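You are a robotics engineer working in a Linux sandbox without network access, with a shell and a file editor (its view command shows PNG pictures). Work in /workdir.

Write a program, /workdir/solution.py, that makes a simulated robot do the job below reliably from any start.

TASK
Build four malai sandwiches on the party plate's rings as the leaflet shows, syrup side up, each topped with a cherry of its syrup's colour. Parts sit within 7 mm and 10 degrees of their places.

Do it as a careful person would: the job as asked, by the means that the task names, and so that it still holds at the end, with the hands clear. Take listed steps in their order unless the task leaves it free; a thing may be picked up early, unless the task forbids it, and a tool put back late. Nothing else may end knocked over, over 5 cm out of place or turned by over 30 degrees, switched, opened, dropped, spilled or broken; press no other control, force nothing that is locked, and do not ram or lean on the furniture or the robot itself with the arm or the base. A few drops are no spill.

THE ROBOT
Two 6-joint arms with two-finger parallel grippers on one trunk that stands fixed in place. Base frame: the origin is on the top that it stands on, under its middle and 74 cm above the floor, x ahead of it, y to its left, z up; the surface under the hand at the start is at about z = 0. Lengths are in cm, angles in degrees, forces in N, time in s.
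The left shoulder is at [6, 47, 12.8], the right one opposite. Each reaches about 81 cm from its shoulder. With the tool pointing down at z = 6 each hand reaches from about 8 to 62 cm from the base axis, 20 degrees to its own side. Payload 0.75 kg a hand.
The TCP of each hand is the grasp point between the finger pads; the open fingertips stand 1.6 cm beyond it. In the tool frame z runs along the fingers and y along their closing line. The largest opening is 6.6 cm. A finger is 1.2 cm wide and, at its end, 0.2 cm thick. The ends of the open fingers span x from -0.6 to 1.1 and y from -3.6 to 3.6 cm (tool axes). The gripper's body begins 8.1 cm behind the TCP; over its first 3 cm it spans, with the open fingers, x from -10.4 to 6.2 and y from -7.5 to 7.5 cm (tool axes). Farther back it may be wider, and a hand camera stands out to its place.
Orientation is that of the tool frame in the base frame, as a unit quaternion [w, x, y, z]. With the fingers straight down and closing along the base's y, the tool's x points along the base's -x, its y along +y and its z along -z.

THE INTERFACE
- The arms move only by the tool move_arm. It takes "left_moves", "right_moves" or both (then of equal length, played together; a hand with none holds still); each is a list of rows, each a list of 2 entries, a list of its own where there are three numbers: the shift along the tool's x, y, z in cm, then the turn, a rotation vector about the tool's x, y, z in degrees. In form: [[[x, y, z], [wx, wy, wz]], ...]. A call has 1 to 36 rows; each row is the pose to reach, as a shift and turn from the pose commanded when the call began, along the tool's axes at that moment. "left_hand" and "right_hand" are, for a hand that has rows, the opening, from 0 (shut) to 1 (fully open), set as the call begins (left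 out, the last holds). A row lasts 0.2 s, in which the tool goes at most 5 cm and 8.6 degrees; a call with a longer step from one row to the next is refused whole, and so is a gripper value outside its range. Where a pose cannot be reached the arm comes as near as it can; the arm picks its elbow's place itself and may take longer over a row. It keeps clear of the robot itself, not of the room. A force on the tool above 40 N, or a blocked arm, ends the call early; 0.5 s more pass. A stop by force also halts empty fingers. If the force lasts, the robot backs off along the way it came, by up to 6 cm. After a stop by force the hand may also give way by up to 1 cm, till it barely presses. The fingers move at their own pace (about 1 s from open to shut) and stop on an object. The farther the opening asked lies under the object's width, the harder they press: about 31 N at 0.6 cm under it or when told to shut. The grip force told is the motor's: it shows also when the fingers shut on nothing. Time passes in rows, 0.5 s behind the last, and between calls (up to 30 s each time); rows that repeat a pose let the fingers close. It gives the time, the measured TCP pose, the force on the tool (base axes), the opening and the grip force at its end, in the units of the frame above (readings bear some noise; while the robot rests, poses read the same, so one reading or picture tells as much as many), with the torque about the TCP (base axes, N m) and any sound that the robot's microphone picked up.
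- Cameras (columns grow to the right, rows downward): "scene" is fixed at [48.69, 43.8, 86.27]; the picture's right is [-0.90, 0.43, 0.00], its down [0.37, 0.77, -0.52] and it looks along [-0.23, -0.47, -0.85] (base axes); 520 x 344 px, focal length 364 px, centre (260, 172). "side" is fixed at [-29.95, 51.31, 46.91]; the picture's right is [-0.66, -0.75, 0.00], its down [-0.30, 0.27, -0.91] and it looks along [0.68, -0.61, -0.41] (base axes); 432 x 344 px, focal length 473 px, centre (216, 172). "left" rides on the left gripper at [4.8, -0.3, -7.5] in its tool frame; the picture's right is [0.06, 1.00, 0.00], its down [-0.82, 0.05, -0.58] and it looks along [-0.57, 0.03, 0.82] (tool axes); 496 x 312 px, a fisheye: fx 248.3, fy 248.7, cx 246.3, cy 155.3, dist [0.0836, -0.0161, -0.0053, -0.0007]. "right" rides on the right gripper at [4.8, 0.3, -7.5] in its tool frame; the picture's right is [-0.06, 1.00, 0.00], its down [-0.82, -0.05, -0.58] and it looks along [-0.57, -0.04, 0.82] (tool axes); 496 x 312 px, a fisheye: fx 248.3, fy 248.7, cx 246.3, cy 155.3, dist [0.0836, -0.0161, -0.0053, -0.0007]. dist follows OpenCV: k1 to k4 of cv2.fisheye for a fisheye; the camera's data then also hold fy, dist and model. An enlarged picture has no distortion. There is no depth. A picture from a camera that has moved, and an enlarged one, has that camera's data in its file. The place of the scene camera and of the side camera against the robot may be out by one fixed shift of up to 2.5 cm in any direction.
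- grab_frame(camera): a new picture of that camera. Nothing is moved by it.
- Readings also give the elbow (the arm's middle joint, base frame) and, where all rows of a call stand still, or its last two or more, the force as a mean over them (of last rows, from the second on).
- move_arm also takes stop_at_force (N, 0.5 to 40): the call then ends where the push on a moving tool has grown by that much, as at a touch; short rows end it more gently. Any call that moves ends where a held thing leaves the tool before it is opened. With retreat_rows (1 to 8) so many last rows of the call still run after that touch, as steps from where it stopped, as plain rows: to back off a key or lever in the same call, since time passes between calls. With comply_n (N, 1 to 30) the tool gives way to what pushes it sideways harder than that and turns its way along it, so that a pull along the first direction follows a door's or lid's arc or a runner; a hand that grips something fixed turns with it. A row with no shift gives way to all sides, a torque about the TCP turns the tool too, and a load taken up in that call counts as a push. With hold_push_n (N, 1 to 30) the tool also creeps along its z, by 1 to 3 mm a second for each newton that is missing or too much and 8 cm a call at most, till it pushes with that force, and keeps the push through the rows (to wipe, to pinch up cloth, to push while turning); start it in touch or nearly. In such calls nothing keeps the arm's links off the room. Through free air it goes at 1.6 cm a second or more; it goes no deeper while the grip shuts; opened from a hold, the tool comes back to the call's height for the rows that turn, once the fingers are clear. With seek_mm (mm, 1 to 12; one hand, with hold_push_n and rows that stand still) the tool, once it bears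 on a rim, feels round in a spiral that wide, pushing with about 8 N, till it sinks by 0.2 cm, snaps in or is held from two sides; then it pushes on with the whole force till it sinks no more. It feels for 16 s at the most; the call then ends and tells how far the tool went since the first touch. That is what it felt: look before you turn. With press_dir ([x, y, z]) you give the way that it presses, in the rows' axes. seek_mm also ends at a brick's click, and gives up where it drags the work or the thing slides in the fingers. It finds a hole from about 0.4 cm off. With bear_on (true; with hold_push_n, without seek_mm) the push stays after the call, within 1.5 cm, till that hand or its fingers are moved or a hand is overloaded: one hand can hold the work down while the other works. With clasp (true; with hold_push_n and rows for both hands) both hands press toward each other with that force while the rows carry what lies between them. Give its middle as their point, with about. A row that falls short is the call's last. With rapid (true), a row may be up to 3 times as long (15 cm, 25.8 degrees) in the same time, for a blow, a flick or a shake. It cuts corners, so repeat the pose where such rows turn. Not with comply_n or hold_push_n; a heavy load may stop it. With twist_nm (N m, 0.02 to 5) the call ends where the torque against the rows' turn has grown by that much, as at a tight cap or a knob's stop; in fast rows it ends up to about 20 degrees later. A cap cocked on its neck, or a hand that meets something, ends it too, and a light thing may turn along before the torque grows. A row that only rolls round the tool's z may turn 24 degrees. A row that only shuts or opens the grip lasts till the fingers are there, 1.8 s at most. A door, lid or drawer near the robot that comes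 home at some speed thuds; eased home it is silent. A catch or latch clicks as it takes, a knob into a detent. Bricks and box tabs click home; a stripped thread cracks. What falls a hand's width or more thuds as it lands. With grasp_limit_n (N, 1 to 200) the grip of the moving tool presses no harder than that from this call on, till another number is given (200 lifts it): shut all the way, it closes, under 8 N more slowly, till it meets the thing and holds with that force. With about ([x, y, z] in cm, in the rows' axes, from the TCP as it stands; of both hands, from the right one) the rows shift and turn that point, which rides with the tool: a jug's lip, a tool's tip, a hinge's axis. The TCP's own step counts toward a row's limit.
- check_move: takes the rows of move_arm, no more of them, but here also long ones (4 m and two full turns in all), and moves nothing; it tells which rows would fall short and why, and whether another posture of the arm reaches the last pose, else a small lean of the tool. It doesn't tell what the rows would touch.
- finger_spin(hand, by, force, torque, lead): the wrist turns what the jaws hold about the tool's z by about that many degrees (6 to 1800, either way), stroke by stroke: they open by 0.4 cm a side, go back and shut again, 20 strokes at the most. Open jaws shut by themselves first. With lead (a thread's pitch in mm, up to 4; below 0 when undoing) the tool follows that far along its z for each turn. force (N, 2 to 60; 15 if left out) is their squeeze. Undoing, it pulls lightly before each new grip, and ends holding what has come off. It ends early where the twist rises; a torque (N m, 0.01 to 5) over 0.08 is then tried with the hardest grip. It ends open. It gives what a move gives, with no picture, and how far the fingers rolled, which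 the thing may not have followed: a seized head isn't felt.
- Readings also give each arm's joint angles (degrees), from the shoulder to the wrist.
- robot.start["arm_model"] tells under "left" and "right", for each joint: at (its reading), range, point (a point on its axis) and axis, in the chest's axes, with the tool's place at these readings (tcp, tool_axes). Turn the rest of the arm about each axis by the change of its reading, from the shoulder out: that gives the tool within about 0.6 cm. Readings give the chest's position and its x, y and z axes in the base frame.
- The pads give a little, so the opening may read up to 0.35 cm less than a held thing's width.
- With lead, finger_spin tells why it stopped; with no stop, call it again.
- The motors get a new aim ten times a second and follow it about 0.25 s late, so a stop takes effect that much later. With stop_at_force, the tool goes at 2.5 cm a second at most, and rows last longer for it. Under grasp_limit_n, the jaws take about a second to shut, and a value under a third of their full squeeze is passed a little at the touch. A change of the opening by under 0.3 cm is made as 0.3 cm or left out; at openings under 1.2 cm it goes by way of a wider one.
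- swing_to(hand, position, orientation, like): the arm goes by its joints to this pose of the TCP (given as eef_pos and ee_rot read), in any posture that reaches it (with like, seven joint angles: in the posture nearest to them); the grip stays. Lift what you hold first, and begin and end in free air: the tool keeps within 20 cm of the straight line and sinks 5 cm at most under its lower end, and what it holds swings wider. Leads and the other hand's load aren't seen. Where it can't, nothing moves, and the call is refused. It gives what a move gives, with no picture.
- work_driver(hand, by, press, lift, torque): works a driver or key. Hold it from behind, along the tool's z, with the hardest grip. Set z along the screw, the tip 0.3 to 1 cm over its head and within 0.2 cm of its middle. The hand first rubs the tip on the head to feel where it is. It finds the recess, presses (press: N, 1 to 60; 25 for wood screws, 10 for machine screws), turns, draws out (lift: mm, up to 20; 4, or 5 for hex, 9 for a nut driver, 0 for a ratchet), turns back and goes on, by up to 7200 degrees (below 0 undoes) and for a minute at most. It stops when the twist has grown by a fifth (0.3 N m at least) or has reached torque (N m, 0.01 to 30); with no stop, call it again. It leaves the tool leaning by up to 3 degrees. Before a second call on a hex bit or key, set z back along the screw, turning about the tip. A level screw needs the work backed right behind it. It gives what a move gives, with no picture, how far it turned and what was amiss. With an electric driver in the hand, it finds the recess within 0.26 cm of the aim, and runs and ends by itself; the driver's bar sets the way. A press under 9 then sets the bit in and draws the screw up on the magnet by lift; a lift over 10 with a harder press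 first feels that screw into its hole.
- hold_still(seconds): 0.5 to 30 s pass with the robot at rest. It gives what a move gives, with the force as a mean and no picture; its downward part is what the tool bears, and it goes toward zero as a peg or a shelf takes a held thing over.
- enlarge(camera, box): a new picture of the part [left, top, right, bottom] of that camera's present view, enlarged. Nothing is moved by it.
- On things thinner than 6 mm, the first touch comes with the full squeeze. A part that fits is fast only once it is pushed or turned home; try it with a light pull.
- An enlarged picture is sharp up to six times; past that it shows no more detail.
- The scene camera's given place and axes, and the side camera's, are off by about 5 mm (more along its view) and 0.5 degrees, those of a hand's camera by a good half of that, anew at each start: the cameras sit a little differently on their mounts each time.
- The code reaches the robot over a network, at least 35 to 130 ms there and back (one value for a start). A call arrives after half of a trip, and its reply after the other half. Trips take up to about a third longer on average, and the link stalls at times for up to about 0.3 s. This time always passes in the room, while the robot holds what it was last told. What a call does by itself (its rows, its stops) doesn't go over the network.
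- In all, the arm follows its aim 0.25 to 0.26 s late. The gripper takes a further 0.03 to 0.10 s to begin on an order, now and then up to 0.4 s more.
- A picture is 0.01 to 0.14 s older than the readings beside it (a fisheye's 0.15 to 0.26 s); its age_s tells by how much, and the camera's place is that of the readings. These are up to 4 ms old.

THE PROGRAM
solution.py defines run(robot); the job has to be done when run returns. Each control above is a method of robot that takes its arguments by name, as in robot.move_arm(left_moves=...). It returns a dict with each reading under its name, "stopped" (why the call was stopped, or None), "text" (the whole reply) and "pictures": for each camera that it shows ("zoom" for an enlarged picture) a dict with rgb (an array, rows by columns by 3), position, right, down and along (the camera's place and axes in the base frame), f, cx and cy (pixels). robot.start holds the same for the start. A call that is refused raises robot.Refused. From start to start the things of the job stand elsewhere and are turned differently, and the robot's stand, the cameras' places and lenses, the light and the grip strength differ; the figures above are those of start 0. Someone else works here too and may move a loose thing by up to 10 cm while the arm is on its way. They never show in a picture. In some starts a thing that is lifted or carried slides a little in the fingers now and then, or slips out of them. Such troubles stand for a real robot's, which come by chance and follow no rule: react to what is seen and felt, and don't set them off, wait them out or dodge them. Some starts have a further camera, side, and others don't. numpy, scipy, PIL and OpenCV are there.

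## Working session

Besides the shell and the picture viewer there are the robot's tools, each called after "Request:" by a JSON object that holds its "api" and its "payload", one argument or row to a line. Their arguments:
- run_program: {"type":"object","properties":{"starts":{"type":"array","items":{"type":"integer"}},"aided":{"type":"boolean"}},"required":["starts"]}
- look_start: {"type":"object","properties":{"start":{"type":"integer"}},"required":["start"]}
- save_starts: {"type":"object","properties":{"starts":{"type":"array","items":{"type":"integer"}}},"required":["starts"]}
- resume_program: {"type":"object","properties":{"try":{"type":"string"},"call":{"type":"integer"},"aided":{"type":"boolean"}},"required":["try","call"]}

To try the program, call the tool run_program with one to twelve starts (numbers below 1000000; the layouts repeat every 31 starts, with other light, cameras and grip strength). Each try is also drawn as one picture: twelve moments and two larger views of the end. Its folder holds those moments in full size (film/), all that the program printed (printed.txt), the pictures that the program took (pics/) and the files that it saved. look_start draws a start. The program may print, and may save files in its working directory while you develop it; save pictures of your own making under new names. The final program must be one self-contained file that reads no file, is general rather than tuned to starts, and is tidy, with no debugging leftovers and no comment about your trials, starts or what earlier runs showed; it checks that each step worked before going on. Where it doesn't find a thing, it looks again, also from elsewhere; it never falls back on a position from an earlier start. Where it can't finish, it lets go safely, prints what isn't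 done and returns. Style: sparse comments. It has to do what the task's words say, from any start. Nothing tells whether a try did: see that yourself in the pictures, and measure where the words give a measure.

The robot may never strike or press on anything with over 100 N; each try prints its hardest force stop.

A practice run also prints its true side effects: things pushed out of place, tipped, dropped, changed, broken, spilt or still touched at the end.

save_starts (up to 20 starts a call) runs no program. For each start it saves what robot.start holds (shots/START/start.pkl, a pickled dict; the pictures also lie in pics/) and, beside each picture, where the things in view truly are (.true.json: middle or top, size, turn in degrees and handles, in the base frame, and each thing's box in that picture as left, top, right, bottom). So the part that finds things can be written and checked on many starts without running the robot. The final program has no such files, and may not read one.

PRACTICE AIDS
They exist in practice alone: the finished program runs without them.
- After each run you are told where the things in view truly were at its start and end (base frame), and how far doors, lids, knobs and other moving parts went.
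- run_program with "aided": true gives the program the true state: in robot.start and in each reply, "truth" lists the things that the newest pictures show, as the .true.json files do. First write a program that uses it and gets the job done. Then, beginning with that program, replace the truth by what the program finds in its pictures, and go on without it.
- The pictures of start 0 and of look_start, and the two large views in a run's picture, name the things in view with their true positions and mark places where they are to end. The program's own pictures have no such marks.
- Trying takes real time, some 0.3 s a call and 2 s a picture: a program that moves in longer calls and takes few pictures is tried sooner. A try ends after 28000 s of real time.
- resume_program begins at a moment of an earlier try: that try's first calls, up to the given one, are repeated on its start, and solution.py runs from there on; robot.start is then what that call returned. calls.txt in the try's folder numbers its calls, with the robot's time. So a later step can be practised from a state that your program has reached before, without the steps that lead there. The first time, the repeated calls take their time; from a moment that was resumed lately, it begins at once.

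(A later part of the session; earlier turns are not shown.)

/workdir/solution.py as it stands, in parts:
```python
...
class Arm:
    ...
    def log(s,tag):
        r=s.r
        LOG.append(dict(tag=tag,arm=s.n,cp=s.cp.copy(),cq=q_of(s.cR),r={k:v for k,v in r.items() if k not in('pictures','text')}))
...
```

View /workdir/dev/m.png

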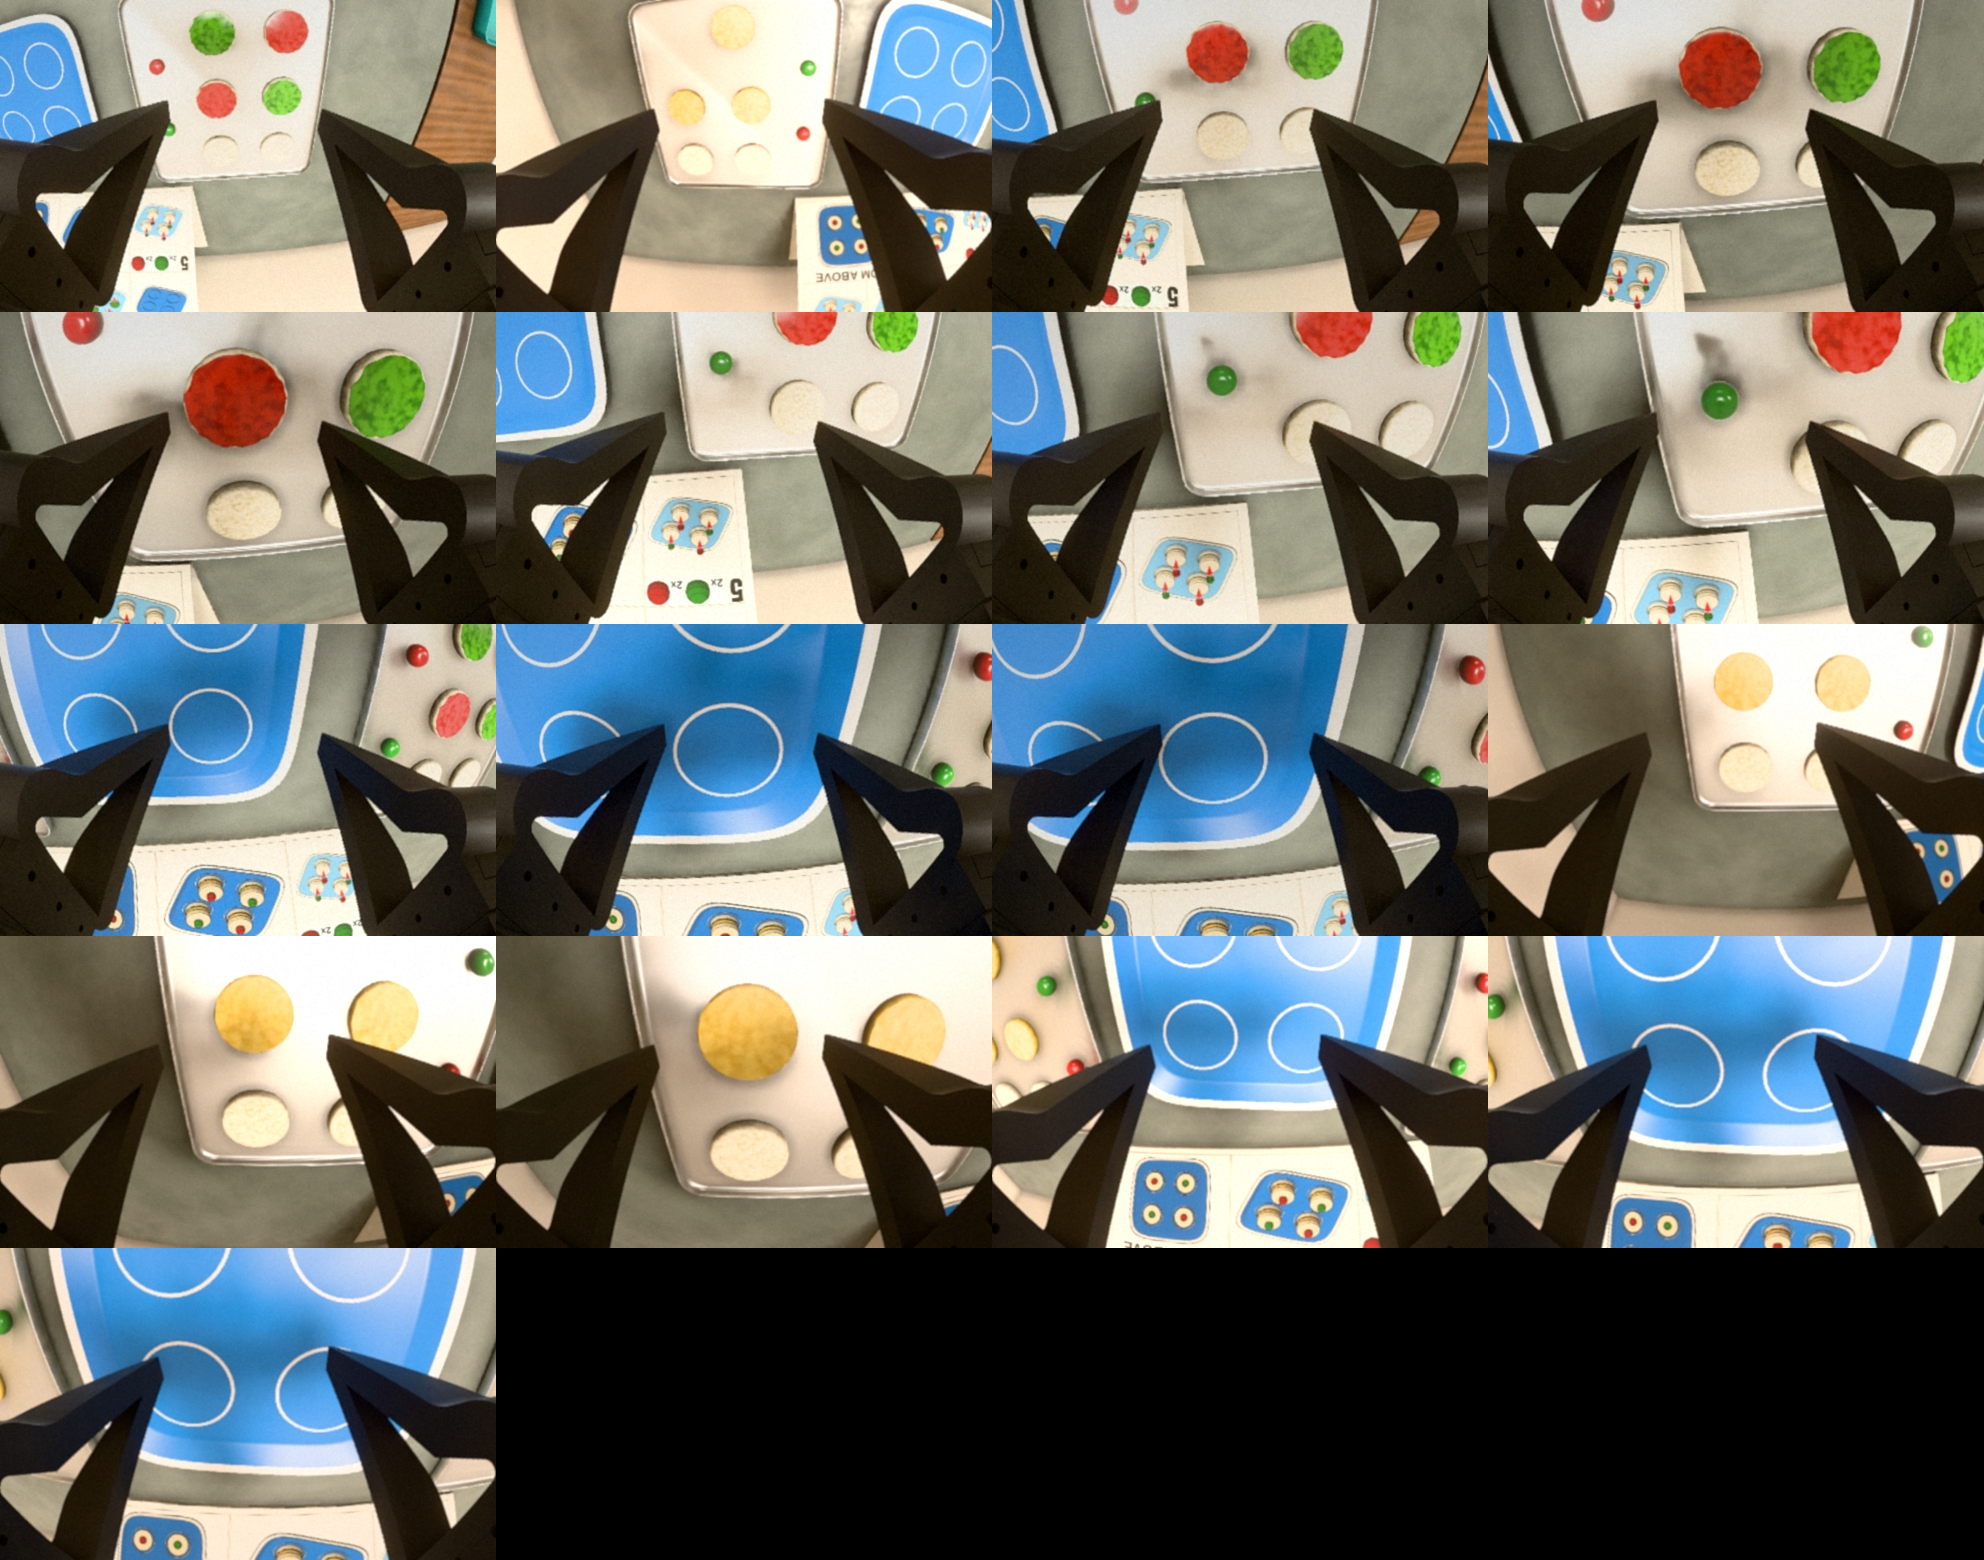

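View /workdir/dev/m2.png

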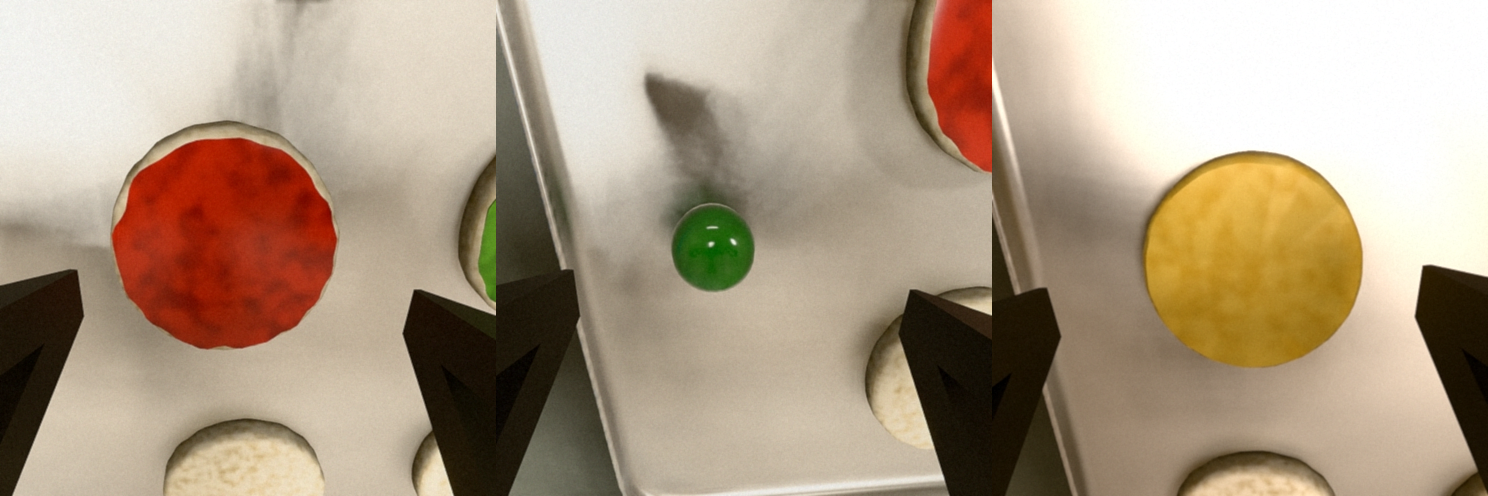

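```bash
cd /workdir; cat > dev/kin.py <<'E'
import numpy as np
from scipy.spatial.transform import Rotation as Rot
def R_of(q): return Rot.from_quat([q[1],q[2],q[3],q[0]]).as_matrix()
def rotm(v): return Rot.from_rotvec(v).as_matrix()
def rotv(R): return Rot.from_matrix(R).as_rotvec()
J6=[0,1,3,4,5,6]
class Kin:
    def __init__(s,start,n):
        m=start['arm_model'][n];c=np.array(start['chest position'])
        s.q0=np.radians(m['at'])[J6];s.pt=np.array(m['point'])[J6]+c;s.ax=np.array(m['axis'])[J6]
        s.ax/=np.linalg.norm(s.ax,axis=1)[:,None]
        s.p0=np.array(m['tcp'])+c;s.R0=Rot.from_matrix(np.array(m['tool_axes']).T).as_matrix()
    def fk(s,q,full=False):
        R=np.eye(3);t=np.zeros(3);A=[];P=[]
        for a,p,d in zip(s.ax,s.pt,q-s.q0):
            A.append(R@a);P.append(R@p+t)
            M=rotm(a*d);t=t+R@(p-M@p);R=R@M
        p=R@s.p0+t;A=np.array(A);P=np.array(P)
        J=np.vstack([np.cross(A,p-P).T,A.T])
        return (p,R@s.R0,J,A,P) if full else (p,R@s.R0,J)
    def ik(s,p,R,q):
        q=q.copy()
        for i in range(50):
            a,B,J=s.fk(q);e=np.r_[p-a,rotv(R@B.T)]
            if np.abs(e).max()<1e-6:break
            d=np.linalg.solve(J.T@J+1e-6*np.eye(6),J.T@e);q+=d*min(1,0.3/np.abs(d).max())
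        return q
E
python3 - <<'E'
import sys,pickle;sys.path.insert(0,'dev')
from kin import *
np.set_printoptions(precision=2,suppress=True,linewidth=200)
st=pickle.load(open('shots/0/start.pkl','rb'));L=pickle.load(open('runs/004_start0/log.pkl','rb'))
K={n:Kin(st,n) for n in('left','right')}
for l in L:
    if l['tag']=='pic':continue
    n=l['arm'];r=l['r'];k=K[n]
    if n=='left' and (l['cp'][1]<0):continue
    q=np.radians(r[n+'_joint angles'])[J6]
    qr=k.ik(np.array(r[n+'_eef_pos']),R_of(r[n+'_ee_rot']),q)
    qc=k.ik(l['cp'],R_of(l['cq']),q)
    print(n[0],l['tag'],l['cp'],np.degrees(qr),'cmd-read',np.degrees(qc-qr),'ik-read',np.abs(np.degrees(qr-q)).max().round(2))
E
```

```text
l swing [25. 22. 24.] [52.83 -6.95 97.31  0.08 91.14 52.67] cmd-read [-0.03 -1.64  0.14 -0.04  0.03  0.09] ik-read 0.08
r swing [ 25. -33.  24.] [ 36.1  -21.89 110.76  -0.01  92.48  35.71] cmd-read [ 0.3  -1.39  0.17  0.04 -0.08  0.65] ik-read 0.16
l go [34.2 20.2 15. ] [43.77  7.41 96.57  0.1  77.11 43.59] cmd-read [-0.2  -0.16 -0.59 -0.06 -0.3  -0.07] ik-read 0.07
l go [34.2 20.2  9. ] [ 43.75  10.85 103.22   0.13  66.05  43.54] cmd-read [-0.18 -0.01 -0.06 -0.09 -0.   -0.03] ik-read 0.05
l go [34.2 20.2  5.5] [ 43.68  14.2  105.77   0.22  60.4   43.41] cmd-read [-0.11 -0.38  0.54 -0.18 -0.49  0.09] ik-read 0.12
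l go [34.2 20.2 12. ] [ 43.61  10.71 100.82   0.14  71.1   43.4 ] cmd-read [-0.04 -1.92 -0.98 -0.1   0.3   0.11] ik-read 0.04
l go [38.2 13.2 15.2] [46.22 22.38 74.91  0.06 83.71 46.05] cmd-read [ 0.19 -0.19 -1.02 -0.02  0.23  0.31] ik-read 0.11
l go [38.2 13.2  9.2] [46.25 24.9  81.62  0.05 74.01 45.96] cmd-read [ 0.17 -0.32  0.18 -0.01 -0.35  0.4 ] ik-read 0.05
l go [38.2 13.2  5.7] [46.26 27.   84.91  0.14 68.52 45.93] cmd-read [ 0.16 -0.16  0.23 -0.1  -0.47  0.42] ik-read 0.06
l go [38.2 13.2 12. ] [46.22 25.56 79.38  0.1  78.01 46.03] cmd-read [ 0.2  -2.34 -0.91 -0.06  0.34  0.33] ik-read 0.19
l go [25. 22. 20.] [ 44.31 -11.71 110.66   0.11  82.14  44.13] cmd-read [ 8.49  3.46 -5.92 -0.06  1.4   8.62] ik-read 0.06
r go [ 34.2 -42.8  14.9] [  8.77 -12.03 118.33   0.15  73.85   8.79] cmd-read [-0.3   0.31 -0.07 -0.14 -0.34 -0.38] ik-read 0.05
r go [ 34.2 -42.8   8.9] [  8.57  -7.58 126.18   0.16  61.54   8.67] cmd-read [-0.1   0.49 -0.27 -0.15 -0.32 -0.26] ik-read 0.16
r go [ 34.2 -42.8   5.4] [  8.49  -3.52 129.62   0.17  54.04   8.57] cmd-read [-0.02  0.37 -0.22 -0.16 -0.24 -0.16] ik-read 0.07
r go [ 34.2 -42.8  12. ] [  8.25  -8.22 123.11   0.1   67.35   8.27] cmd-read [ 0.22 -1.59 -0.9  -0.09  0.3   0.14] ik-read 0.12
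r go [31.4 -8.2 14. ] [56.66 21.85 77.8   0.05 81.2  56.6 ] cmd-read [ 0.15  0.01 -1.06 -0.01  0.23  0.15] ik-read 0.1
r go [31.4 -8.2  8. ] [56.68 24.79 84.33  0.05 71.32 56.62] cmd-read [ 0.13 -0.09 -0.31 -0.   -0.01  0.13] ik-read 0.08
r small0 [31.5 -8.2  8. ] [56.74 24.89 84.47 -0.02 71.17 56.7 ] cmd-read [-0.04 -0.09 -0.62  0.06  0.2  -0.06] ik-read 0.17
r small0 [31.6 -8.2  8. ] [56.65 25.14 84.35  0.11 71.27 56.56] cmd-read [-0.05 -0.24 -0.66 -0.07  0.17 -0.02] ik-read 0.14
r small0 [31.7 -8.2  8. ] [56.62 25.25 84.21  0.11 71.3  56.65] cmd-read [-0.12 -0.25 -0.69 -0.07  0.21 -0.21] ik-read 0.21
r small0 [31.8 -8.2  8. ] [56.56 25.31 84.1   0.11 71.34 56.59] cmd-read [-0.16 -0.21 -0.76 -0.07  0.23 -0.25] ik-read 0.16
r small0 [31.9 -8.2  8. ] [56.46 25.39 83.98  0.11 71.39 56.49] cmd-read [-0.16 -0.18 -0.8  -0.07  0.25 -0.26] ik-read 0.11
r small0 [31.8 -8.2  8. ] [56.44 25.51 83.83  0.11 71.42 56.47] cmd-read [-0.05 -0.4  -0.48 -0.07  0.15 -0.14] ik-read 0.13
r small0 [31.7 -8.2  8. ] [56.45 25.52 83.8   0.11 71.43 56.48] cmd-read [ 0.05 -0.52 -0.29 -0.07  0.07 -0.04] ik-read 0.17
r small0 [31.6 -8.2  8. ] [56.48 25.56 83.75  0.05 71.53 56.53] cmd-read [ 0.12 -0.66 -0.07 -0.   -0.1   0.01] ik-read 0.08
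r small0 [31.5 -8.2  8. ] [56.47 25.59 83.76  0.15 71.57 56.38] cmd-read [ 0.23 -0.79  0.1  -0.1  -0.2   0.27] ik-read 0.15
r small0 [31.4 -8.2  8. ] [56.6  25.55 83.91 -0.02 71.48 56.68] cmd-read [ 0.2  -0.86  0.11  0.06 -0.17  0.07] ik-read 0.18
r small0 [31.3 -8.2  8. ] [56.69 25.58 83.95  0.02 71.57 56.64] cmd-read [ 0.22 -0.99  0.23  0.03 -0.33  0.21] ik-read 0.09
r small0 [31.2 -8.2  8. ] [56.8  25.62 84.26 -0.01 71.48 56.76] cmd-read [ 0.21 -1.12  0.08  0.06 -0.3   0.19] ik-read 0.1
r small0 [31.1 -8.2  8. ] [56.88 25.61 84.34 -0.01 71.41 56.83] cmd-read [ 0.24 -1.21  0.17  0.05 -0.3   0.22] ik-read 0.09
r small0 [31.2 -8.2  8. ] [56.88 25.59 84.39 -0.01 71.38 56.84] cmd-read [ 0.13 -1.09 -0.04  0.05 -0.2   0.12] ik-read 0.09
r small0 [31.3 -8.2  8. ] [56.85 25.63 84.35  0.09 71.45 56.77] cmd-read [ 0.06 -1.03 -0.17 -0.05 -0.2   0.08] ik-read 0.05
r small0 [31.4 -8.2  8. ] [56.84 25.62 84.39  0.09 71.42 56.77] cmd-read [-0.04 -0.92 -0.37 -0.05 -0.11 -0.02] ik-read 0.04
r small1 [31.4 -8.1  8. ] [56.84 25.62 84.39  0.09 71.42 56.77] cmd-read [ 0.03 -0.76 -0.62 -0.05 -0.01  0.05] ik-read 0.04
r small1 [31.4 -8.   8. ] [56.9  25.57 84.27 -0.05 71.36 56.86] cmd-read [ 0.05 -0.56 -0.77  0.09  0.15  0.02] ik-read 0.15
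r small1 [31.4 -7.9  8. ] [56.91 25.56 84.03 -0.01 71.36 56.87] cmd-read [ 0.1  -0.39 -0.78  0.06  0.25  0.08] ik-read 0.14
r small1 [31.4 -7.8  8. ] [56.92 25.58 83.94 -0.01 71.43 56.87] cmd-read [ 0.16 -0.25 -0.94  0.06  0.27  0.14] ik-read 0.14
r small1 [31.4 -7.7  8. ] [56.97 25.68 83.62  0.12 71.45 56.88] cmd-read [ 0.18 -0.2  -0.88 -0.08  0.35  0.2 ] ik-read 0.22
r small1 [31.4 -7.8  8. ] [56.98 25.71 83.56  0.12 71.49 56.89] cmd-read [ 0.1  -0.38 -0.56 -0.08  0.22  0.12] ik-read 0.21
r small1 [31.4 -7.9  8. ] [56.99 25.73 83.54  0.12 71.48 56.9 ] cmd-read [ 0.03 -0.56 -0.29 -0.08  0.12  0.05] ik-read 0.22
r small1 [31.4 -8.   8. ] [57.01 25.78 83.48  0.05 71.59 56.94] cmd-read [-0.06 -0.77  0.03 -0.01 -0.09 -0.06] ik-read 0.11
r small1 [31.4 -8.1  8. ] [57.01 25.77 83.66  0.09 71.58 56.93] cmd-read [-0.13 -0.91  0.1  -0.05 -0.17 -0.11] ik-read 0.12
r small1 [31.4 -8.2  8. ] [57.02 25.85 83.89 -0.01 71.63 56.97] cmd-read [-0.21 -1.15  0.13  0.05 -0.32 -0.23] ik-read 0.11
r small1 [31.4 -8.3  8. ] [56.92 25.83 84.12  0.03 71.57 56.98] cmd-read [-0.18 -1.29  0.15  0.02 -0.36 -0.3 ] ik-read 0.08
r small1 [31.4 -8.4  8. ] [56.9  25.8  84.27  0.03 71.45 56.95] cmd-read [-0.22 -1.41  0.26  0.02 -0.34 -0.34] ik-read 0.15
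r small1 [31.4 -8.5  8. ] [56.76 25.76 84.66  0.06 71.26 56.8 ] cmd-read [-0.15 -1.53  0.11 -0.02 -0.24 -0.26] ik-read 0.16
r small1 [31.4 -8.4  8. ] [56.75 25.74 84.72  0.06 71.22 56.79] cmd-read [-0.07 -1.35 -0.2  -0.02 -0.11 -0.18] ik-read 0.12
r small1 [31.4 -8.3  8. ] [56.75 25.74 84.72  0.06 71.22 56.79] cmd-read [-0.   -1.19 -0.45 -0.02 -0.01 -0.11] ik-read 0.12
r small1 [31.4 -8.2  8. ] [56.71 25.69 84.77  0.12 71.12 56.74] cmd-read [ 0.09 -0.99 -0.75 -0.08  0.19  0.01] ik-read 0.18
r small2 [31.4 -8.2  8.1] [56.72 25.7  84.74  0.12 71.14 56.75] cmd-read [ 0.09 -1.07 -0.82 -0.08  0.33  0.  ] ik-read 0.16
r small2 [31.4 -8.2  8.2] [56.73 25.7  84.56  0.12 71.32 56.76] cmd-read [ 0.08 -1.12 -0.74 -0.08  0.31 -0.01] ik-read 0.18
r small2 [31.4 -8.2  8.3] [56.72 25.77 84.35  0.16 71.63 56.73] cmd-read [ 0.09 -1.25 -0.63 -0.12  0.17  0.02] ik-read 0.06
r small2 [31.4 -8.2  8.4] [56.73 25.73 84.14  0.16 71.87 56.74] cmd-read [ 0.08 -1.28 -0.52 -0.12  0.09  0.  ] ik-read 0.14
r small2 [31.4 -8.2  8.5] [56.72 25.74 84.07  0.16 71.93 56.74] cmd-read [ 0.09 -1.35 -0.55 -0.12  0.19  0.01] ik-read 0.07
r small2 [31.4 -8.2  8.4] [56.73 25.74 84.02  0.16 71.98 56.74] cmd-read [ 0.08 -1.29 -0.41 -0.12 -0.02  0.  ] ik-read 0.06
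r small2 [31.4 -8.2  8.3] [56.77 25.69 84.08  0.06 71.9  56.82] cmd-read [ 0.04 -1.18 -0.36 -0.02 -0.11 -0.07] ik-read 0.18
r small2 [31.4 -8.2  8.2] [56.75 25.64 84.15  0.12 71.8  56.78] cmd-read [ 0.06 -1.07 -0.33 -0.08 -0.16 -0.03] ik-read 0.25
r small2 [31.4 -8.2  8.1] [56.75 25.72 84.05  0.19 71.71 56.75] cmd-read [ 0.06 -1.08 -0.13 -0.15 -0.24 -0.01] ik-read 0.15
r small2 [31.4 -8.2  8. ] [56.77 25.72 84.03  0.05 71.51 56.82] cmd-read [ 0.04 -1.02 -0.01 -0.01 -0.2  -0.07] ik-read 0.13
r small2 [31.4 -8.2  7.9] [56.74 25.75 84.06  0.12 71.36 56.77] cmd-read [ 0.07 -0.99  0.06 -0.08 -0.21 -0.02] ik-read 0.07
r small2 [31.4 -8.2  7.8] [56.74 25.73 84.11  0.12 71.33 56.77] cmd-read [ 0.06 -0.91  0.1  -0.08 -0.34 -0.02] ik-read 0.11
r small2 [31.4 -8.2  7.7] [56.77 25.75 84.15  0.09 71.12 56.81] cmd-read [ 0.04 -0.86  0.16 -0.04 -0.29 -0.06] ik-read 0.11
r small2 [31.4 -8.2  7.8] [56.78 25.73 84.21  0.09 71.07 56.81] cmd-read [ 0.03 -0.91  0.01 -0.04 -0.08 -0.07] ik-read 0.13
r small2 [31.4 -8.2  7.9] [56.78 25.74 84.22  0.09 71.05 56.81] cmd-read [ 0.03 -0.98 -0.1  -0.04  0.09 -0.07] ik-read 0.15
r small2 [31.4 -8.2  8. ] [56.81 25.78 84.16  0.02 71.17 56.86] cmd-read [ 0.   -1.08 -0.14  0.02  0.14 -0.12] ik-read 0.16
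r go [31.4 -8.2 14. ] [56.8  24.31 77.87  0.1  80.9  56.74] cmd-read [ 0.   -2.45 -1.13 -0.06  0.53  0.02] ik-read 0.1
r go [ 25. -33.  20.] [ 36.83 -21.32 118.31   0.19  84.22  36.76] cmd-read [-0.43 -1.76  0.1  -0.16  0.49 -0.41] ik-read 0.11
```

```bash
cd /workdir; cat > solution.py <<'E'
import numpy as np, pickle, time
from scipy.spatial.transform import Rotation as Rot
np.set_printoptions(precision=2,suppress=True,linewidth=200)
def R_of(q): return Rot.from_quat([q[1],q[2],q[3],q[0]]).as_matrix()
def rotm(v): return Rot.from_rotvec(v).as_matrix()
def rotv(R): return Rot.from_matrix(R).as_rotvec()
def q_of(R):
    q=Rot.from_matrix(R).as_quat(); return [float(q[3]),float(q[0]),float(q[1]),float(q[2])]
def down(yaw,tilt=0): return rotm([0,0,np.radians(yaw)])@rotm([0,-np.radians(tilt),0])@np.diag([-1.,1,-1])
J6=[0,1,3,4,5,6]
LOG=[]
class Arm:
    def __init__(s,robot,n):
        s.robot=robot;s.n=n;start=robot.start
        m=start['arm_model'][n];c=np.array(start['chest position'])
        s.q0=np.radians(m['at'])[J6];s.pt=np.array(m['point'])[J6]+c;s.ax=np.array(m['axis'])[J6]
        s.ax/=np.linalg.norm(s.ax,axis=1)[:,None]
        s.p0=np.array(m['tcp'])+c;s.R0=Rot.from_matrix(np.array(m['tool_axes']).T).as_matrix()
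        s.read(start);s.cp,s.cR=s.p.copy(),s.R.copy();s.qc=s.q.copy()
    def read(s,r):
        s.r=r;s.p=np.array(r[s.n+'_eef_pos']);s.R=R_of(r[s.n+'_ee_rot'])
        s.q=s.ik(s.p,s.R,np.radians(r[s.n+'_joint angles'])[J6])
    def fk(s,q):
        R=np.eye(3);t=np.zeros(3);A=[];P=[]
        for a,p,d in zip(s.ax,s.pt,q-s.q0):
            A.append(R@a);P.append(R@p+t)
            M=rotm(a*d);t=t+R@(p-M@p);R=R@M
        p=R@s.p0+t;A=np.array(A);P=np.array(P)
        return p,R@s.R0,np.vstack([np.cross(A,p-P).T,A.T])
    def ik(s,p,R,q):
        q=q.copy()
        for i in range(50):
            a,B,J=s.fk(q);e=np.r_[p-a,rotv(R@B.T)]
            if np.abs(e).max()<1e-5:break
            d=np.linalg.solve(J.T@J+1e-6*np.eye(6),J.T@e);q+=d*min(1,0.3/np.abs(d).max())
        return q
    def band(s,q):
        r=np.hypot(*(s.fk(q)[0]-s.pt[0])[:2])
        lo=np.array([-.2,-0.35-0.043*r,-.9,-.12,-.3,-.3]);hi=np.array([.2,0.95-0.024*r,.15,.12,.3,.3])
        return np.radians(lo),np.radians(hi)
    def log(s,tag,**kw):
        LOG.append(dict(tag=tag,arm=s.n,q=s.q.copy(),qc=s.qc.copy(),r={k:v for k,v in s.r.items() if k not in('pictures','text')},**kw))
    def swing(s,p,R):
        s.read(s.robot.swing_to(hand=s.n,position=[float(x) for x in p],orientation=q_of(R)));s.cp=np.array(p,float);s.cR=R;s.qc=s.ik(s.cp,R,s.q)
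    def go(s,p,R,step=2.5,**kw):
        p=np.array(p,float);w=rotv(R@s.R.T)
        n=int(min(33,max(2,np.ceil(1.6*np.linalg.norm(p-s.p)/step),np.ceil(1.6*np.degrees(np.linalg.norm(w))/6))))
        rows=[];q=s.q.copy();off=s.qc-s.q;q00=s.q.copy()
        for k in range(1,n+1):
            u=(1-np.cos(np.pi*k/n))/2
            qn=s.ik(s.p+(p-s.p)*u,rotm(w*u)@s.R,q);lo,hi=s.band(qn)
            off=np.clip(off+(qn-q)*30,lo,hi);q=qn
            cp,cR,_=s.fk(q+off)
            rows.append([(s.cR.T@(cp-s.cp)).tolist(),np.degrees(rotv(s.cR.T@cR)).tolist()])
        rows.append(rows[-1])
        s.read(s.robot.move_arm(**{s.n+'_moves':rows},**kw));s.cp,s.cR,s.qc=cp,cR,q+off
        s.log('go',qd=q,q00=q00,off=off,n=n)
        print(s.n[0],p,'err',s.p-p,np.degrees(rotv(s.R@R.T)),'dq',np.degrees(q-q00).round(1),'qerr',np.degrees(s.q-q),s.r['stopped'] or '',[k for k in s.r if 'short' in k])
    def pic(s,box=None,cam=None):
        r=s.robot.grab_frame(camera=cam or s.n) if box is None else s.robot.enlarge(camera=cam or s.n,box=box)
        s.log('pic',pic=list(r['pictures'].values())[0],truth=r.get('truth'),cam=cam or s.n)
def run(robot):
    L=Arm(robot,'left');Rr=Arm(robot,'right')
    T=robot.start['truth']
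    get=lambda n:[np.array(t['centre']) for t in T if t['name']==n]
    P=get('party plate')[0]
    L.swing([22,30,24],down(0));Rr.swing([22,-36,24],down(0))
    p=robot.start['pictures']['scene'];d=P-p['position']
    u=p['cx']+p['f']*d@p['right']/(d@p['along']);v=p['cy']+p['f']*d@p['down']/(d@p['along']);h=p['f']*15/(d@p['along'])
    L.pic([int(u-h),int(v-h),int(u+h),int(v+h)],'scene')
    for A,sg in((L,1),(Rr,-1)):
        ty=24 if sg>0 else -37
        for pos,yaw,tilt in [((24,ty,20),0,0),((26,ty,10),0,0),((26,ty,10),-sg*40,15),((34,ty+sg*8,10),-sg*70,0),((34,ty-sg*8,10),sg*70,0),
                             ((P[0]-8,P[1]+sg*8,18),-sg*30,0),((P[0]-6,P[1]+sg*6,9),-sg*55,0),((P[0]-6,P[1]+sg*6,9),-sg*55,20),((P[0]-4,P[1]+sg*4,9),-sg*55,20),((P[0]-9,P[1]+sg*6,9),0,0),((P[0]-14,P[1]+sg*12,12),-sg*40,0),
                             ((14,sg*26,12),-sg*40,0),((14,sg*30,12),0,0)]:
            A.go(pos,down(yaw,tilt));A.pic()
            if tilt==20 or pos==(26,ty,10):
                for dd in [(0,0,-2),(.3,0,0),(0,.3,0),(0,0,.3),(-.2,-.2,-.2),(0,0,-1)]:
                    pos=np.array(pos)+dd;A.go(pos,down(yaw,tilt))
                A.pic()
        A.go([22,sg*36,20],down(0))
        for g in (0.5,0.0,1.0):
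            A.go([22,sg*36,20],down(0),**{A.n+'_hand':g});A.read(robot.hold_still(seconds=1.0));A.pic([146,50,346,190])
    pickle.dump(LOG,open('log.pkl','wb'))
E
```

```text
(no output)
```

Request:
{"api": "run_program", "payload": {
  "starts": [10,2,17],
  "aided": true
}}

```text
start 10: the program ran to its end; ended at 168 s after 131 calls; force stops 0; side effects: none; picture: runs/005_start10/film.png
truly, at the start (base frame, cm): party plate middle [30.6, -7.7, 0.9], turned -92.0 degrees; red syrup round middle [25.7, 28.8, 1.0], turned -90.0 degrees; malai cheese disc middle [25.7, -42.8, 0.9], turned -90.0 degrees; small white bread round middle [42.7, 28.8, 1.0], turned -90.0 degrees; red candied cherry middle [29.2, 13.2, 1.2], turned -90.0 degrees; green syrup round middle [34.2, 28.8, 1.0], turned -90.0 degrees; malai cheese disc middle [34.2, -42.8, 0.9], turned -90.0 degrees; small white bread round middle [42.7, 20.2, 1.0], turned -90.0 degrees; green candied cherry middle [38.2, 13.2, 1.2], turned -90.0 degrees; red syrup round middle [34.2, 20.2, 1.0], turned -90.0 degrees; malai cheese disc middle [34.2, -34.2, 0.9], turned -90.0 degrees; small white bread round middle [42.7, -42.8, 1.0], turned -90.0 degrees; red candied cherry middle [38.2, -27.2, 1.2], turned -90.0 degrees; green syrup round middle [25.7, 20.2, 1.0], turned -90.0 degrees; malai cheese disc middle [3.8, -29.2, 0.5], turned 38.0 degrees; small white bread round middle [42.7, -34.2, 1.0], turned -90.0 degrees
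truly, at the end (base frame, cm): party plate middle [30.6, -7.7, 0.9], turned -92.0 degrees; red syrup round middle [25.7, 28.8, 1.0], turned -90.0 degrees; malai cheese disc middle [25.7, -42.8, 0.9], turned -90.0 degrees; small white bread round middle [42.7, 28.8, 1.0], turned -90.0 degrees; red candied cherry middle [29.2, 13.2, 1.2], turned -90.0 degrees; green syrup round middle [34.2, 28.8, 1.0], turned -90.0 degrees; malai cheese disc middle [34.2, -42.8, 0.9], turned -90.0 degrees; small white bread round middle [42.7, 20.2, 1.0], turned -90.0 degrees; green candied cherry middle [38.2, 13.2, 1.2], turned -90.0 degrees; red syrup round middle [34.2, 20.2, 1.0], turned -90.0 degrees; malai cheese disc middle [34.2, -34.2, 0.9], turned -90.0 degrees; small white bread round middle [42.7, -42.8, 1.0], turned -90.0 degrees; red candied cherry middle [38.2, -27.2, 1.2], turned -90.0 degrees; green syrup round middle [25.7, 20.2, 1.0], turned -90.0 degrees; malai cheese disc middle [3.8, -29.2, 0.5], turned 38.0 degrees; small white bread round middle [42.7, -34.2, 1.0], turned -90.0 degrees
7 -13.6   7.1] err [ 0.09 -0.07 -0.16] [-0.17  0.14  0.42] dq [-0.1  0.1  0.8 -0.  -0.6 -0.2] qerr [-0.32  0.23  0.02  0.48 -0.08 -1.07]  []
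r [ 24.7 -13.6   6.1] err [-0.12 -0.08 -0.18] [-0.14  0.17  0.17] dq [ 0.3  0.9  0.8 -0.7 -1.9  1.3] qerr [ 0.04  0.08  0.26  0.21 -0.15 -0.26]  []
r [ 26.6 -11.7   9. ] err [ 0.01 -0.06  0.01] [-0.38  0.05  0.33] dq [-1.4  1.1 -8.4  1.1  7.  -2.3] qerr [-0.05  0.06 -0.19  0.02  0.47 -0.45]  []
r [ 26.6 -11.7   7. ] err [-0.09 -0.09 -0.03] [-0.31  0.21  0.26] dq [ 0.1  1.9  2.  -0.3 -4.3  0.8] qerr [-0.01 -0.02 -0.01  0.23  0.39 -0.44]  []
r [ 26.9 -11.7   7. ] err [0.07 0.03 0.01] [-0.14 -0.08  0.13] dq [-0.4  0.3 -0.3  0.  -0.3 -0.2] qerr [-0.03  0.12 -0.2  -0.11  0.16 -0.12]  []
r [ 26.9 -11.4   7. ] err [-0.    0.11  0.03] [ 0.09  0.06 -0.08] dq [ 0.3  0.3 -0.4 -0.   0.   0.4] qerr [ 0.05  0.11 -0.2   0.08  0.05  0.1 ]  []
r [ 26.9 -11.4   7.3] err [0.1  0.01 0.21] [ 0.04 -0.09 -0.11] dq [-0.1 -0.4 -0.1 -0.   0.5 -0.1] qerr [-0.08 -0.15 -0.25 -0.08  0.32  0.06]  []
r [ 26.7 -11.6   7.1] err [-0.09 -0.    0.15] [ 0.21 -0.13 -0.2 ] dq [ 0.2 -0.1  1.  -0.  -0.8  0.2] qerr [ 0.18 -0.33  0.17 -0.23 -0.07  0.54]  []
r [ 26.7 -11.6   6.1] err [ 0.03 -0.16 -0.13] [-0.15  0.08 -0.26] dq [-0.2  1.4  0.6  0.1 -1.8 -0.4] qerr [-0.12  0.02  0.23 -0.09 -0.06  0.21]  []
r [ 21.6 -13.7   9. ] err [ 0.04 -0.01 -0.07] [-0.34  0.23 -0.34] dq [ 4.4  0.3 -9.7  3.4 29.1 56.7] qerr [-0.1   0.31 -0.28  0.07  0.37  0.22]  []
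r [ 16.6 -19.7  12. ] err [-0.09 -0.16  0.05] [0.   0.   0.39] dq [  4.  -15.9  12.8  -0.1   2.7 -36.3] qerr [ 0.05 -0.37  0.29 -0.    0.08 -0.34]  []
r [ 14. -26.  12.] err [-0.05 -0.17  0.08] [ 0.11  0.04 -0.01] dq [  0.3 -12.8  11.9   0.    0.8   0.7] qerr [-0.1  -0.49  0.23  0.08  0.17 -0.12]  []
r [ 14. -30.  12.] err [ 0.01 -0.16  0.06] [-0.23 -0.23  0.11] dq [-4.3 -7.4  5.5 -0.1  1.9 35.7] qerr [ 0.09 -0.27  0.06 -0.32  0.32  0.08]  []
r [ 22. -36.  20.] err [ 0.    0.1  -0.04] [-0.11  0.23  0.11] dq [-30.3  -1.7 -14.4   0.3  16.  -30.3] qerr [ 0.21  0.3  -0.12  0.04  0.07  0.09]  []
r [ 22. -36.  20.] err [ 0.01 -0.07  0.04] [ 0.23 -0.34  0.23] dq [-0.2 -0.3  0.1 -0.  -0.1 -0.1] qerr [-0.18 -0.36  0.16 -0.   -0.21 -0.41]  []
r [ 22. -36.  20.] err [ 0.02 -0.03 -0.02] [-0.11  0.11  0.23] dq [ 0.3  0.3 -0.2 -0.1  0.2  0.5] qerr [-0.08  0.11 -0.04 -0.03  0.08 -0.3 ]  []
r [ 22. -36.  20.] err [-0.04 -0.05  0.  ] [ 0.23 -0.11 -0.46] dq [-0.  -0.2  0.1  0.  -0.   0.2] qerr [-0.18 -0.28  0.18  0.12 -0.12  0.27]  []

start 2: the program ran to its end; ended at 165 s after 131 calls; force stops 0; side effects: none; picture: runs/005_start2/film.png
truly, at the start (base frame, cm): party plate middle [34.9, -0.5, 0.9], turned 170.0 degrees; red syrup round middle [26.8, 34.6, 1.0], turned -92.0 degrees; malai cheese disc middle [17.2, -23.8, 0.5], turned -86.0 degrees; small white bread round middle [43.7, 34.1, 1.0], turned -92.0 degrees; red candied cherry middle [29.8, 18.9, 1.2], turned -92.0 degrees; green syrup round middle [35.2, 34.3, 1.0], turned -92.0 degrees; malai cheese disc middle [34.2, -37.8, 0.9], turned -90.0 degrees; small white bread round middle [43.5, 25.5, 1.0], turned -92.0 degrees; green candied cherry middle [38.8, 18.6, 1.2], turned -92.0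 degrees; red syrup round middle [35.0, 25.7, 1.0], turned -92.0 degrees; malai cheese disc middle [34.2, -29.2, 0.9], turned -90.0 degrees; small white bread round middle [42.7, -37.8, 1.0], turned -90.0 degrees; red candied cherry middle [38.2, -22.2, 1.2], turned -90.0 degrees; green syrup round middle [26.5, 26.0, 1.0], turned -92.0 degrees; malai cheese disc middle [25.5, -37.6, 0.9], turned -164.0 degrees; small white bread round middle [42.7, -29.2, 1.0], turned -90.0 degrees
truly, at the end (base frame, cm): party plate middle [34.9, -0.5, 0.9], turned 170.0 degrees; red syrup round middle [26.8, 34.6, 1.0], turned -92.0 degrees; malai cheese disc middle [17.2, -23.8, 0.5], turned -86.0 degrees; small white bread round middle [43.7, 34.1, 1.0], turned -92.0 degrees; red candied cherry middle [29.8, 18.9, 1.2], turned -92.0 degrees; green syrup round middle [35.2, 34.3, 1.0], turned -92.0 degrees; malai cheese disc middle [34.2, -37.8, 0.9], turned -90.0 degrees; small white bread round middle [43.5, 25.5, 1.0], turned -92.0 degrees; green candied cherry middle [38.8, 18.6, 1.2], turned -92.0 degrees; red syrup round middle [35.0, 25.7, 1.0], turned -92.0 degrees; malai cheese disc middle [34.2, -29.2, 0.9], turned -90.0 degrees; small white bread round middle [42.7, -37.8, 1.0], turned -90.0 degrees; red candied cherry middle [38.2, -22.2, 1.2], turned -90.0 degrees; green syrup round middle [26.5, 26.0, 1.0], turned -92.0 degrees; malai cheese disc middle [25.5, -37.6, 0.9], turned -164.0 degrees; small white bread round middle [42.7, -29.2, 1.0], turned -90.0 degrees
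-0.    0.29]  []
r [29.  -6.4  7.1] err [-0.15 -0.01  0.12] [ 0.07 -0.23  0.13] dq [ 0.1 -0.1  0.8  0.2 -0.6 -0.1] qerr [ 0.24 -0.31  0.26 -0.3  -0.1   0.27]  []
r [29.  -6.4  6.1] err [-0.14 -0.09 -0.16] [-0.26  0.11  0.25] dq [-0.2  1.2  0.5  0.2 -1.6 -0.1] qerr [ 0.08  0.03  0.24  0.05  0.01 -0.21]  []
r [30.9 -4.5  9. ] err [ 0.01 -0.05 -0.03] [-0.1   0.05  0.31] dq [-1.1  1.9 -9.3  0.8  7.2 -1.7] qerr [-0.09  0.    0.03  0.18  0.06 -0.51]  []
r [30.9 -4.5  7. ] err [-0.13 -0.11 -0.19] [-0.25  0.39  0.14] dq [ 0.1  1.6  1.7 -0.3 -3.4  0.7] qerr [-0.04  0.07  0.18  0.38  0.15 -0.37]  []
r [31.2 -4.5  7. ] err [-0.02  0.05  0.06] [ 0.18 -0.17  0.05] dq [-0.3  0.2 -0.6 -0.2 -0.  -0.1] qerr [ 0.07 -0.1   0.1  -0.09 -0.24  0.08]  []
r [31.2 -4.2  7. ] err [0.01 0.08 0.14] [ 0.09  0.06 -0.08] dq [ 0.1  0.5 -0.8  0.   0.5  0.2] qerr [ 0.01 -0.01 -0.27  0.09  0.24  0.05]  []
r [31.2 -4.2  7.3] err [ 0.01 -0.06  0.02] [-0.02 -0.02  0.05] dq [-0.  -0.2  0.  -0.1  0.3 -0.1] qerr [-0.05 -0.09  0.1   0.01 -0.01 -0.11]  []
r [31.  -4.4  7.1] err [-0.05 -0.07  0.02] [-0.03 -0.   -0.  ] dq [ 0.1 -0.2  0.8 -0.1 -0.6  0.3] qerr [ 0.02 -0.15  0.19 -0.03 -0.01  0.04]  []
r [31.  -4.4  6.1] err [ 0.01 -0.2  -0.12] [-0.24  0.04 -0.38] dq [-0.   1.   0.6 -0.1 -1.6  0.1] qerr [-0.05 -0.07  0.31 -0.28 -0.    0.49]  []
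r [25.9 -6.5  9. ] err [ 0.06  0.   -0.05] [0.11 0.11 0.  ] dq [  3.5   1.4 -11.    3.   29.2  56.3] qerr [-0.14  0.05  0.03  0.16 -0.13 -0.19]  []
r [ 20.9 -12.5  12. ] err [ 0.01 -0.13 -0.08] [-0.4   0.1  -0.23] dq [  3.  -15.4  16.3  -0.2  -0.8 -37. ] qerr [-0.06  0.1   0.03 -0.07  0.28  0.2 ]  []
r [ 14. -26.  12.] err [-0.02 -0.08 -0.1 ] [-0.04  0.11 -0.12] dq [  2.6 -28.1  29.9   0.1  -2.2   2.3] qerr [-0.1  -0.03  0.23  0.09 -0.12 -0.01]  []
r [ 14. -30.  12.] err [-0.01 -0.13 -0.03] [-0.23 -0.11 -0.23] dq [-4.3 -7.8  5.5 -0.1  2.2 35.6] qerr [ 0.07 -0.12  0.14 -0.21  0.14  0.37]  []
r [ 22. -36.  20.] err [-0.1   0.06 -0.05] [0.11 0.11 0.11] dq [-30.3  -1.9 -14.4   0.2  16.2 -30.6] qerr [ 0.15 -0.07  0.14  0.16 -0.04  0.03]  []
r [ 22. -36.  20.] err [ 0.05 -0.02 -0.08] [-0.23  0.23  0.11] dq [-0.1  0.1 -0.1 -0.2  0.  -0. ] qerr [-0.07  0.3  -0.04 -0.06  0.06 -0.18]  []
r [ 22. -36.  20.] err [-0.08 -0.07 -0.09] [-0.11  0.11  0.11] dq [ 0.1 -0.3  0.1  0.1 -0.1  0.2] qerr [-0.01 -0.09  0.23 -0.03  0.02 -0.12]  []
r [ 22. -36.  20.] err [ 0.06  0.01 -0.06] [-0.11  0.11 -0.46] dq [-0.   0.1 -0.3  0.   0.   0.1] qerr [-0.05  0.23 -0.04 -0.03 -0.04  0.41]  []

start 17: the program ran to its end; ended at 166 s after 131 calls; force stops 0; side effects: none; picture: runs/005_start17/film.png
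truly, at the start (base frame, cm): party plate middle [24.0, -1.7, 0.9], turned -10.0 degrees; red syrup round middle [25.7, 33.8, 1.0], turned -90.0 degrees; malai cheese disc middle [25.7, -37.8, 0.9], turned -90.0 degrees; small white bread round middle [42.7, 33.8, 1.0], turned -90.0 degrees; red candied cherry middle [29.2, 18.2, 1.2], turned -90.0 degrees; green syrup round middle [34.2, 33.8, 1.0], turned -90.0 degrees; malai cheese disc middle [34.2, -37.8, 0.9], turned -90.0 degrees; small white bread round middle [42.7, 25.2, 1.0], turned -90.0 degrees; green candied cherry middle [38.2, 18.2, 1.2], turned -90.0 degrees; red syrup round middle [34.2, 25.2, 1.0], turned -90.0 degrees; malai cheese disc middle [34.2, -29.2, 0.9], turned -90.0 degrees; small white bread round middle [42.7, -37.8, 1.0], turned -90.0 degrees; red candied cherry middle [38.2, -22.2, 1.2], turned -90.0 degrees; green syrup round middle [25.7, 25.2, 1.0], turned -90.0 degrees; malai cheese disc middle [7.8, -24.7, 0.5], turned -165.0 degrees; small white bread round middle [42.7, -29.2, 1.0], turned -90.0 degrees
truly, at the end (base frame, cm): party plate middle [24.0, -1.7, 0.9], turned -10.0 degrees; red syrup round middle [25.7, 33.8, 1.0], turned -90.0 degrees; malai cheese disc middle [25.7, -37.8, 0.9], turned -90.0 degrees; small white bread round middle [42.7, 33.8, 1.0], turned -90.0 degrees; red candied cherry middle [29.2, 18.2, 1.2], turned -90.0 degrees; green syrup round middle [34.2, 33.8, 1.0], turned -90.0 degrees; malai cheese disc middle [34.2, -37.8, 0.9], turned -90.0 degrees; small white bread round middle [42.7, 25.2, 1.0], turned -90.0 degrees; green candied cherry middle [38.2, 18.2, 1.2], turned -90.0 degrees; red syrup round middle [34.2, 25.2, 1.0],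 turned -90.0 degrees; malai cheese disc middle [34.2, -29.2, 0.9], turned -90.0 degrees; small white bread round middle [42.7, -37.8, 1.0], turned -90.0 degrees; red candied cherry middle [38.2, -22.2, 1.2], turned -90.0 degrees; green syrup round middle [25.7, 25.2, 1.0], turned -90.0 degrees; malai cheese disc middle [7.8, -24.7, 0.5], turned -165.0 degrees; small white bread round middle [42.7, -29.2, 1.0], turned -90.0 degrees
46 -0.54]  []
r [18.1 -7.6  7.1] err [-0.1   0.04  0.03] [0.13 0.19 0.1 ] dq [ 0.3 -0.1  1.  -0.6 -0.9  1. ] qerr [ 0.04 -0.06  0.01  0.33 -0.06 -0.23]  []
r [18.1 -7.6  6.1] err [-0.02 -0.12  0.02] [ 0.12  0.1  -0.34] dq [-0.   1.1  0.8 -0.8 -1.8  0.8] qerr [-0.02 -0.24  0.29 -0.01 -0.11  0.36]  []
r [20.  -5.7  9. ] err [-0.12 -0.05  0.05] [-0.09 -0.03 -0.22] dq [-2.1  1.2 -8.1  2.5  6.5 -5.1] qerr [ 0.23 -0.13  0.05 -0.25  0.22  0.56]  []
r [20.  -5.7  7. ] err [ 0.09 -0.01 -0.02] [ 0.26  0.02 -0.17] dq [-0.2  2.   1.7 -0.4 -3.8  0.3] qerr [-0.15 -0.05  0.17  0.05 -0.36  0.05]  []
r [20.3 -5.7  7. ] err [-0.03 -0.04 -0.02] [-0.36  0.23 -0.26] dq [-0.3  0.2 -0.4  0.2  0.4 -0.6] qerr [ 0.01  0.13 -0.25  0.15  0.56  0.12]  []
r [20.3 -5.4  7. ] err [-0.12  0.13  0.12] [ 0.12 -0.08  0.16] dq [ 0.1  0.3 -0.4 -0.2 -0.3 -0. ] qerr [ 0.22 -0.03 -0.19 -0.07  0.1   0.09]  []
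r [20.3 -5.4  7.3] err [-0.04  0.14  0.13] [-0.06  0.11 -0.09] dq [-0.2 -0.3 -0.1  0.2  0.4 -0.2] qerr [ 0.09  0.12 -0.49  0.13  0.47  0.05]  []
r [20.1 -5.6  7.1] err [-0.13  0.16  0.03] [ 0.05  0.19 -0.23] dq [ 0.1 -0.3  1.2 -0.3 -1.   0.4] qerr [ 0.2   0.17 -0.34  0.11  0.21  0.36]  []
r [20.1 -5.6  6.1] err [ 0.18 -0.04  0.1 ] [ 0.23  0.16 -0.42] dq [-0.2  0.8  1.1 -0.5 -2.   0.1] qerr [-0.32 -0.14  0.01  0.26 -0.05 -0.04]  []
r [15.  -7.7  9. ] err [-0.02 -0.03  0.01] [-0.11  0.11 -0.23] dq [  3.3   1.7 -11.1  10.   28.1  51.1] qerr [-0.02  0.02 -0.05  0.09  0.17  0.17]  []
r [ 10.  -13.7  12. ] err [-0.09 -0.2  -0.02] [-0.51  0.06  0.24] dq [  6.1 -14.   12.4  -0.1   1.4 -34.1] qerr [ 0.11 -0.04  0.09 -0.    0.46 -0.12]  []
r [ 14. -26.  12.] err [-0.12 -0.06 -0.01] [0.18 0.19 0.13] dq [-14.1 -20.8  20.8  -0.   -0.5 -13.9] qerr [ 0.02 -0.26  0.23  0.25 -0.07 -0.2 ]  []
r [ 14. -30.  12.] err [-0.07 -0.06  0.04] [-0.11  0.   -0.11] dq [-4.4 -7.6  5.5 -0.2  2.1 35.9] qerr [ 0.17 -0.14  0.01 -0.05  0.23  0.3 ]  []
r [ 22. -36.  20.] err [-0.07  0.06 -0.06] [-0.23  0.46  0.23] dq [-30.4  -1.9 -14.3   0.   16.1 -30.6] qerr [ 0.19  0.32 -0.09  0.07  0.28 -0.04]  []
r [ 22. -36.  20.] err [-0.08 -0.02  0.  ] [-0.23  0.   -0.34] dq [-0.2 -0.3  0.1 -0.1 -0.3  0. ] qerr [ 0.28 -0.06  0.04 -0.19  0.15  0.63]  []
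r [ 22. -36.  20.] err [ 0.07  0.18 -0.09] [ 0.11 -0.23  0.23] dq [-0.3  0.1 -0.1  0.2 -0.1 -0.6] qerr [ 0.36  0.16  0.07 -0.04 -0.48  0.13]  []
r [ 22. -36.  20.] err [-0.08  0.01  0.07] [-0.11 -0.11  0.23] dq [-0.2 -0.2 -0.  -0.1  0.5 -0. ] qerr [ 0.32 -0.15 -0.04 -0.16  0.16  0.1 ]  []
```

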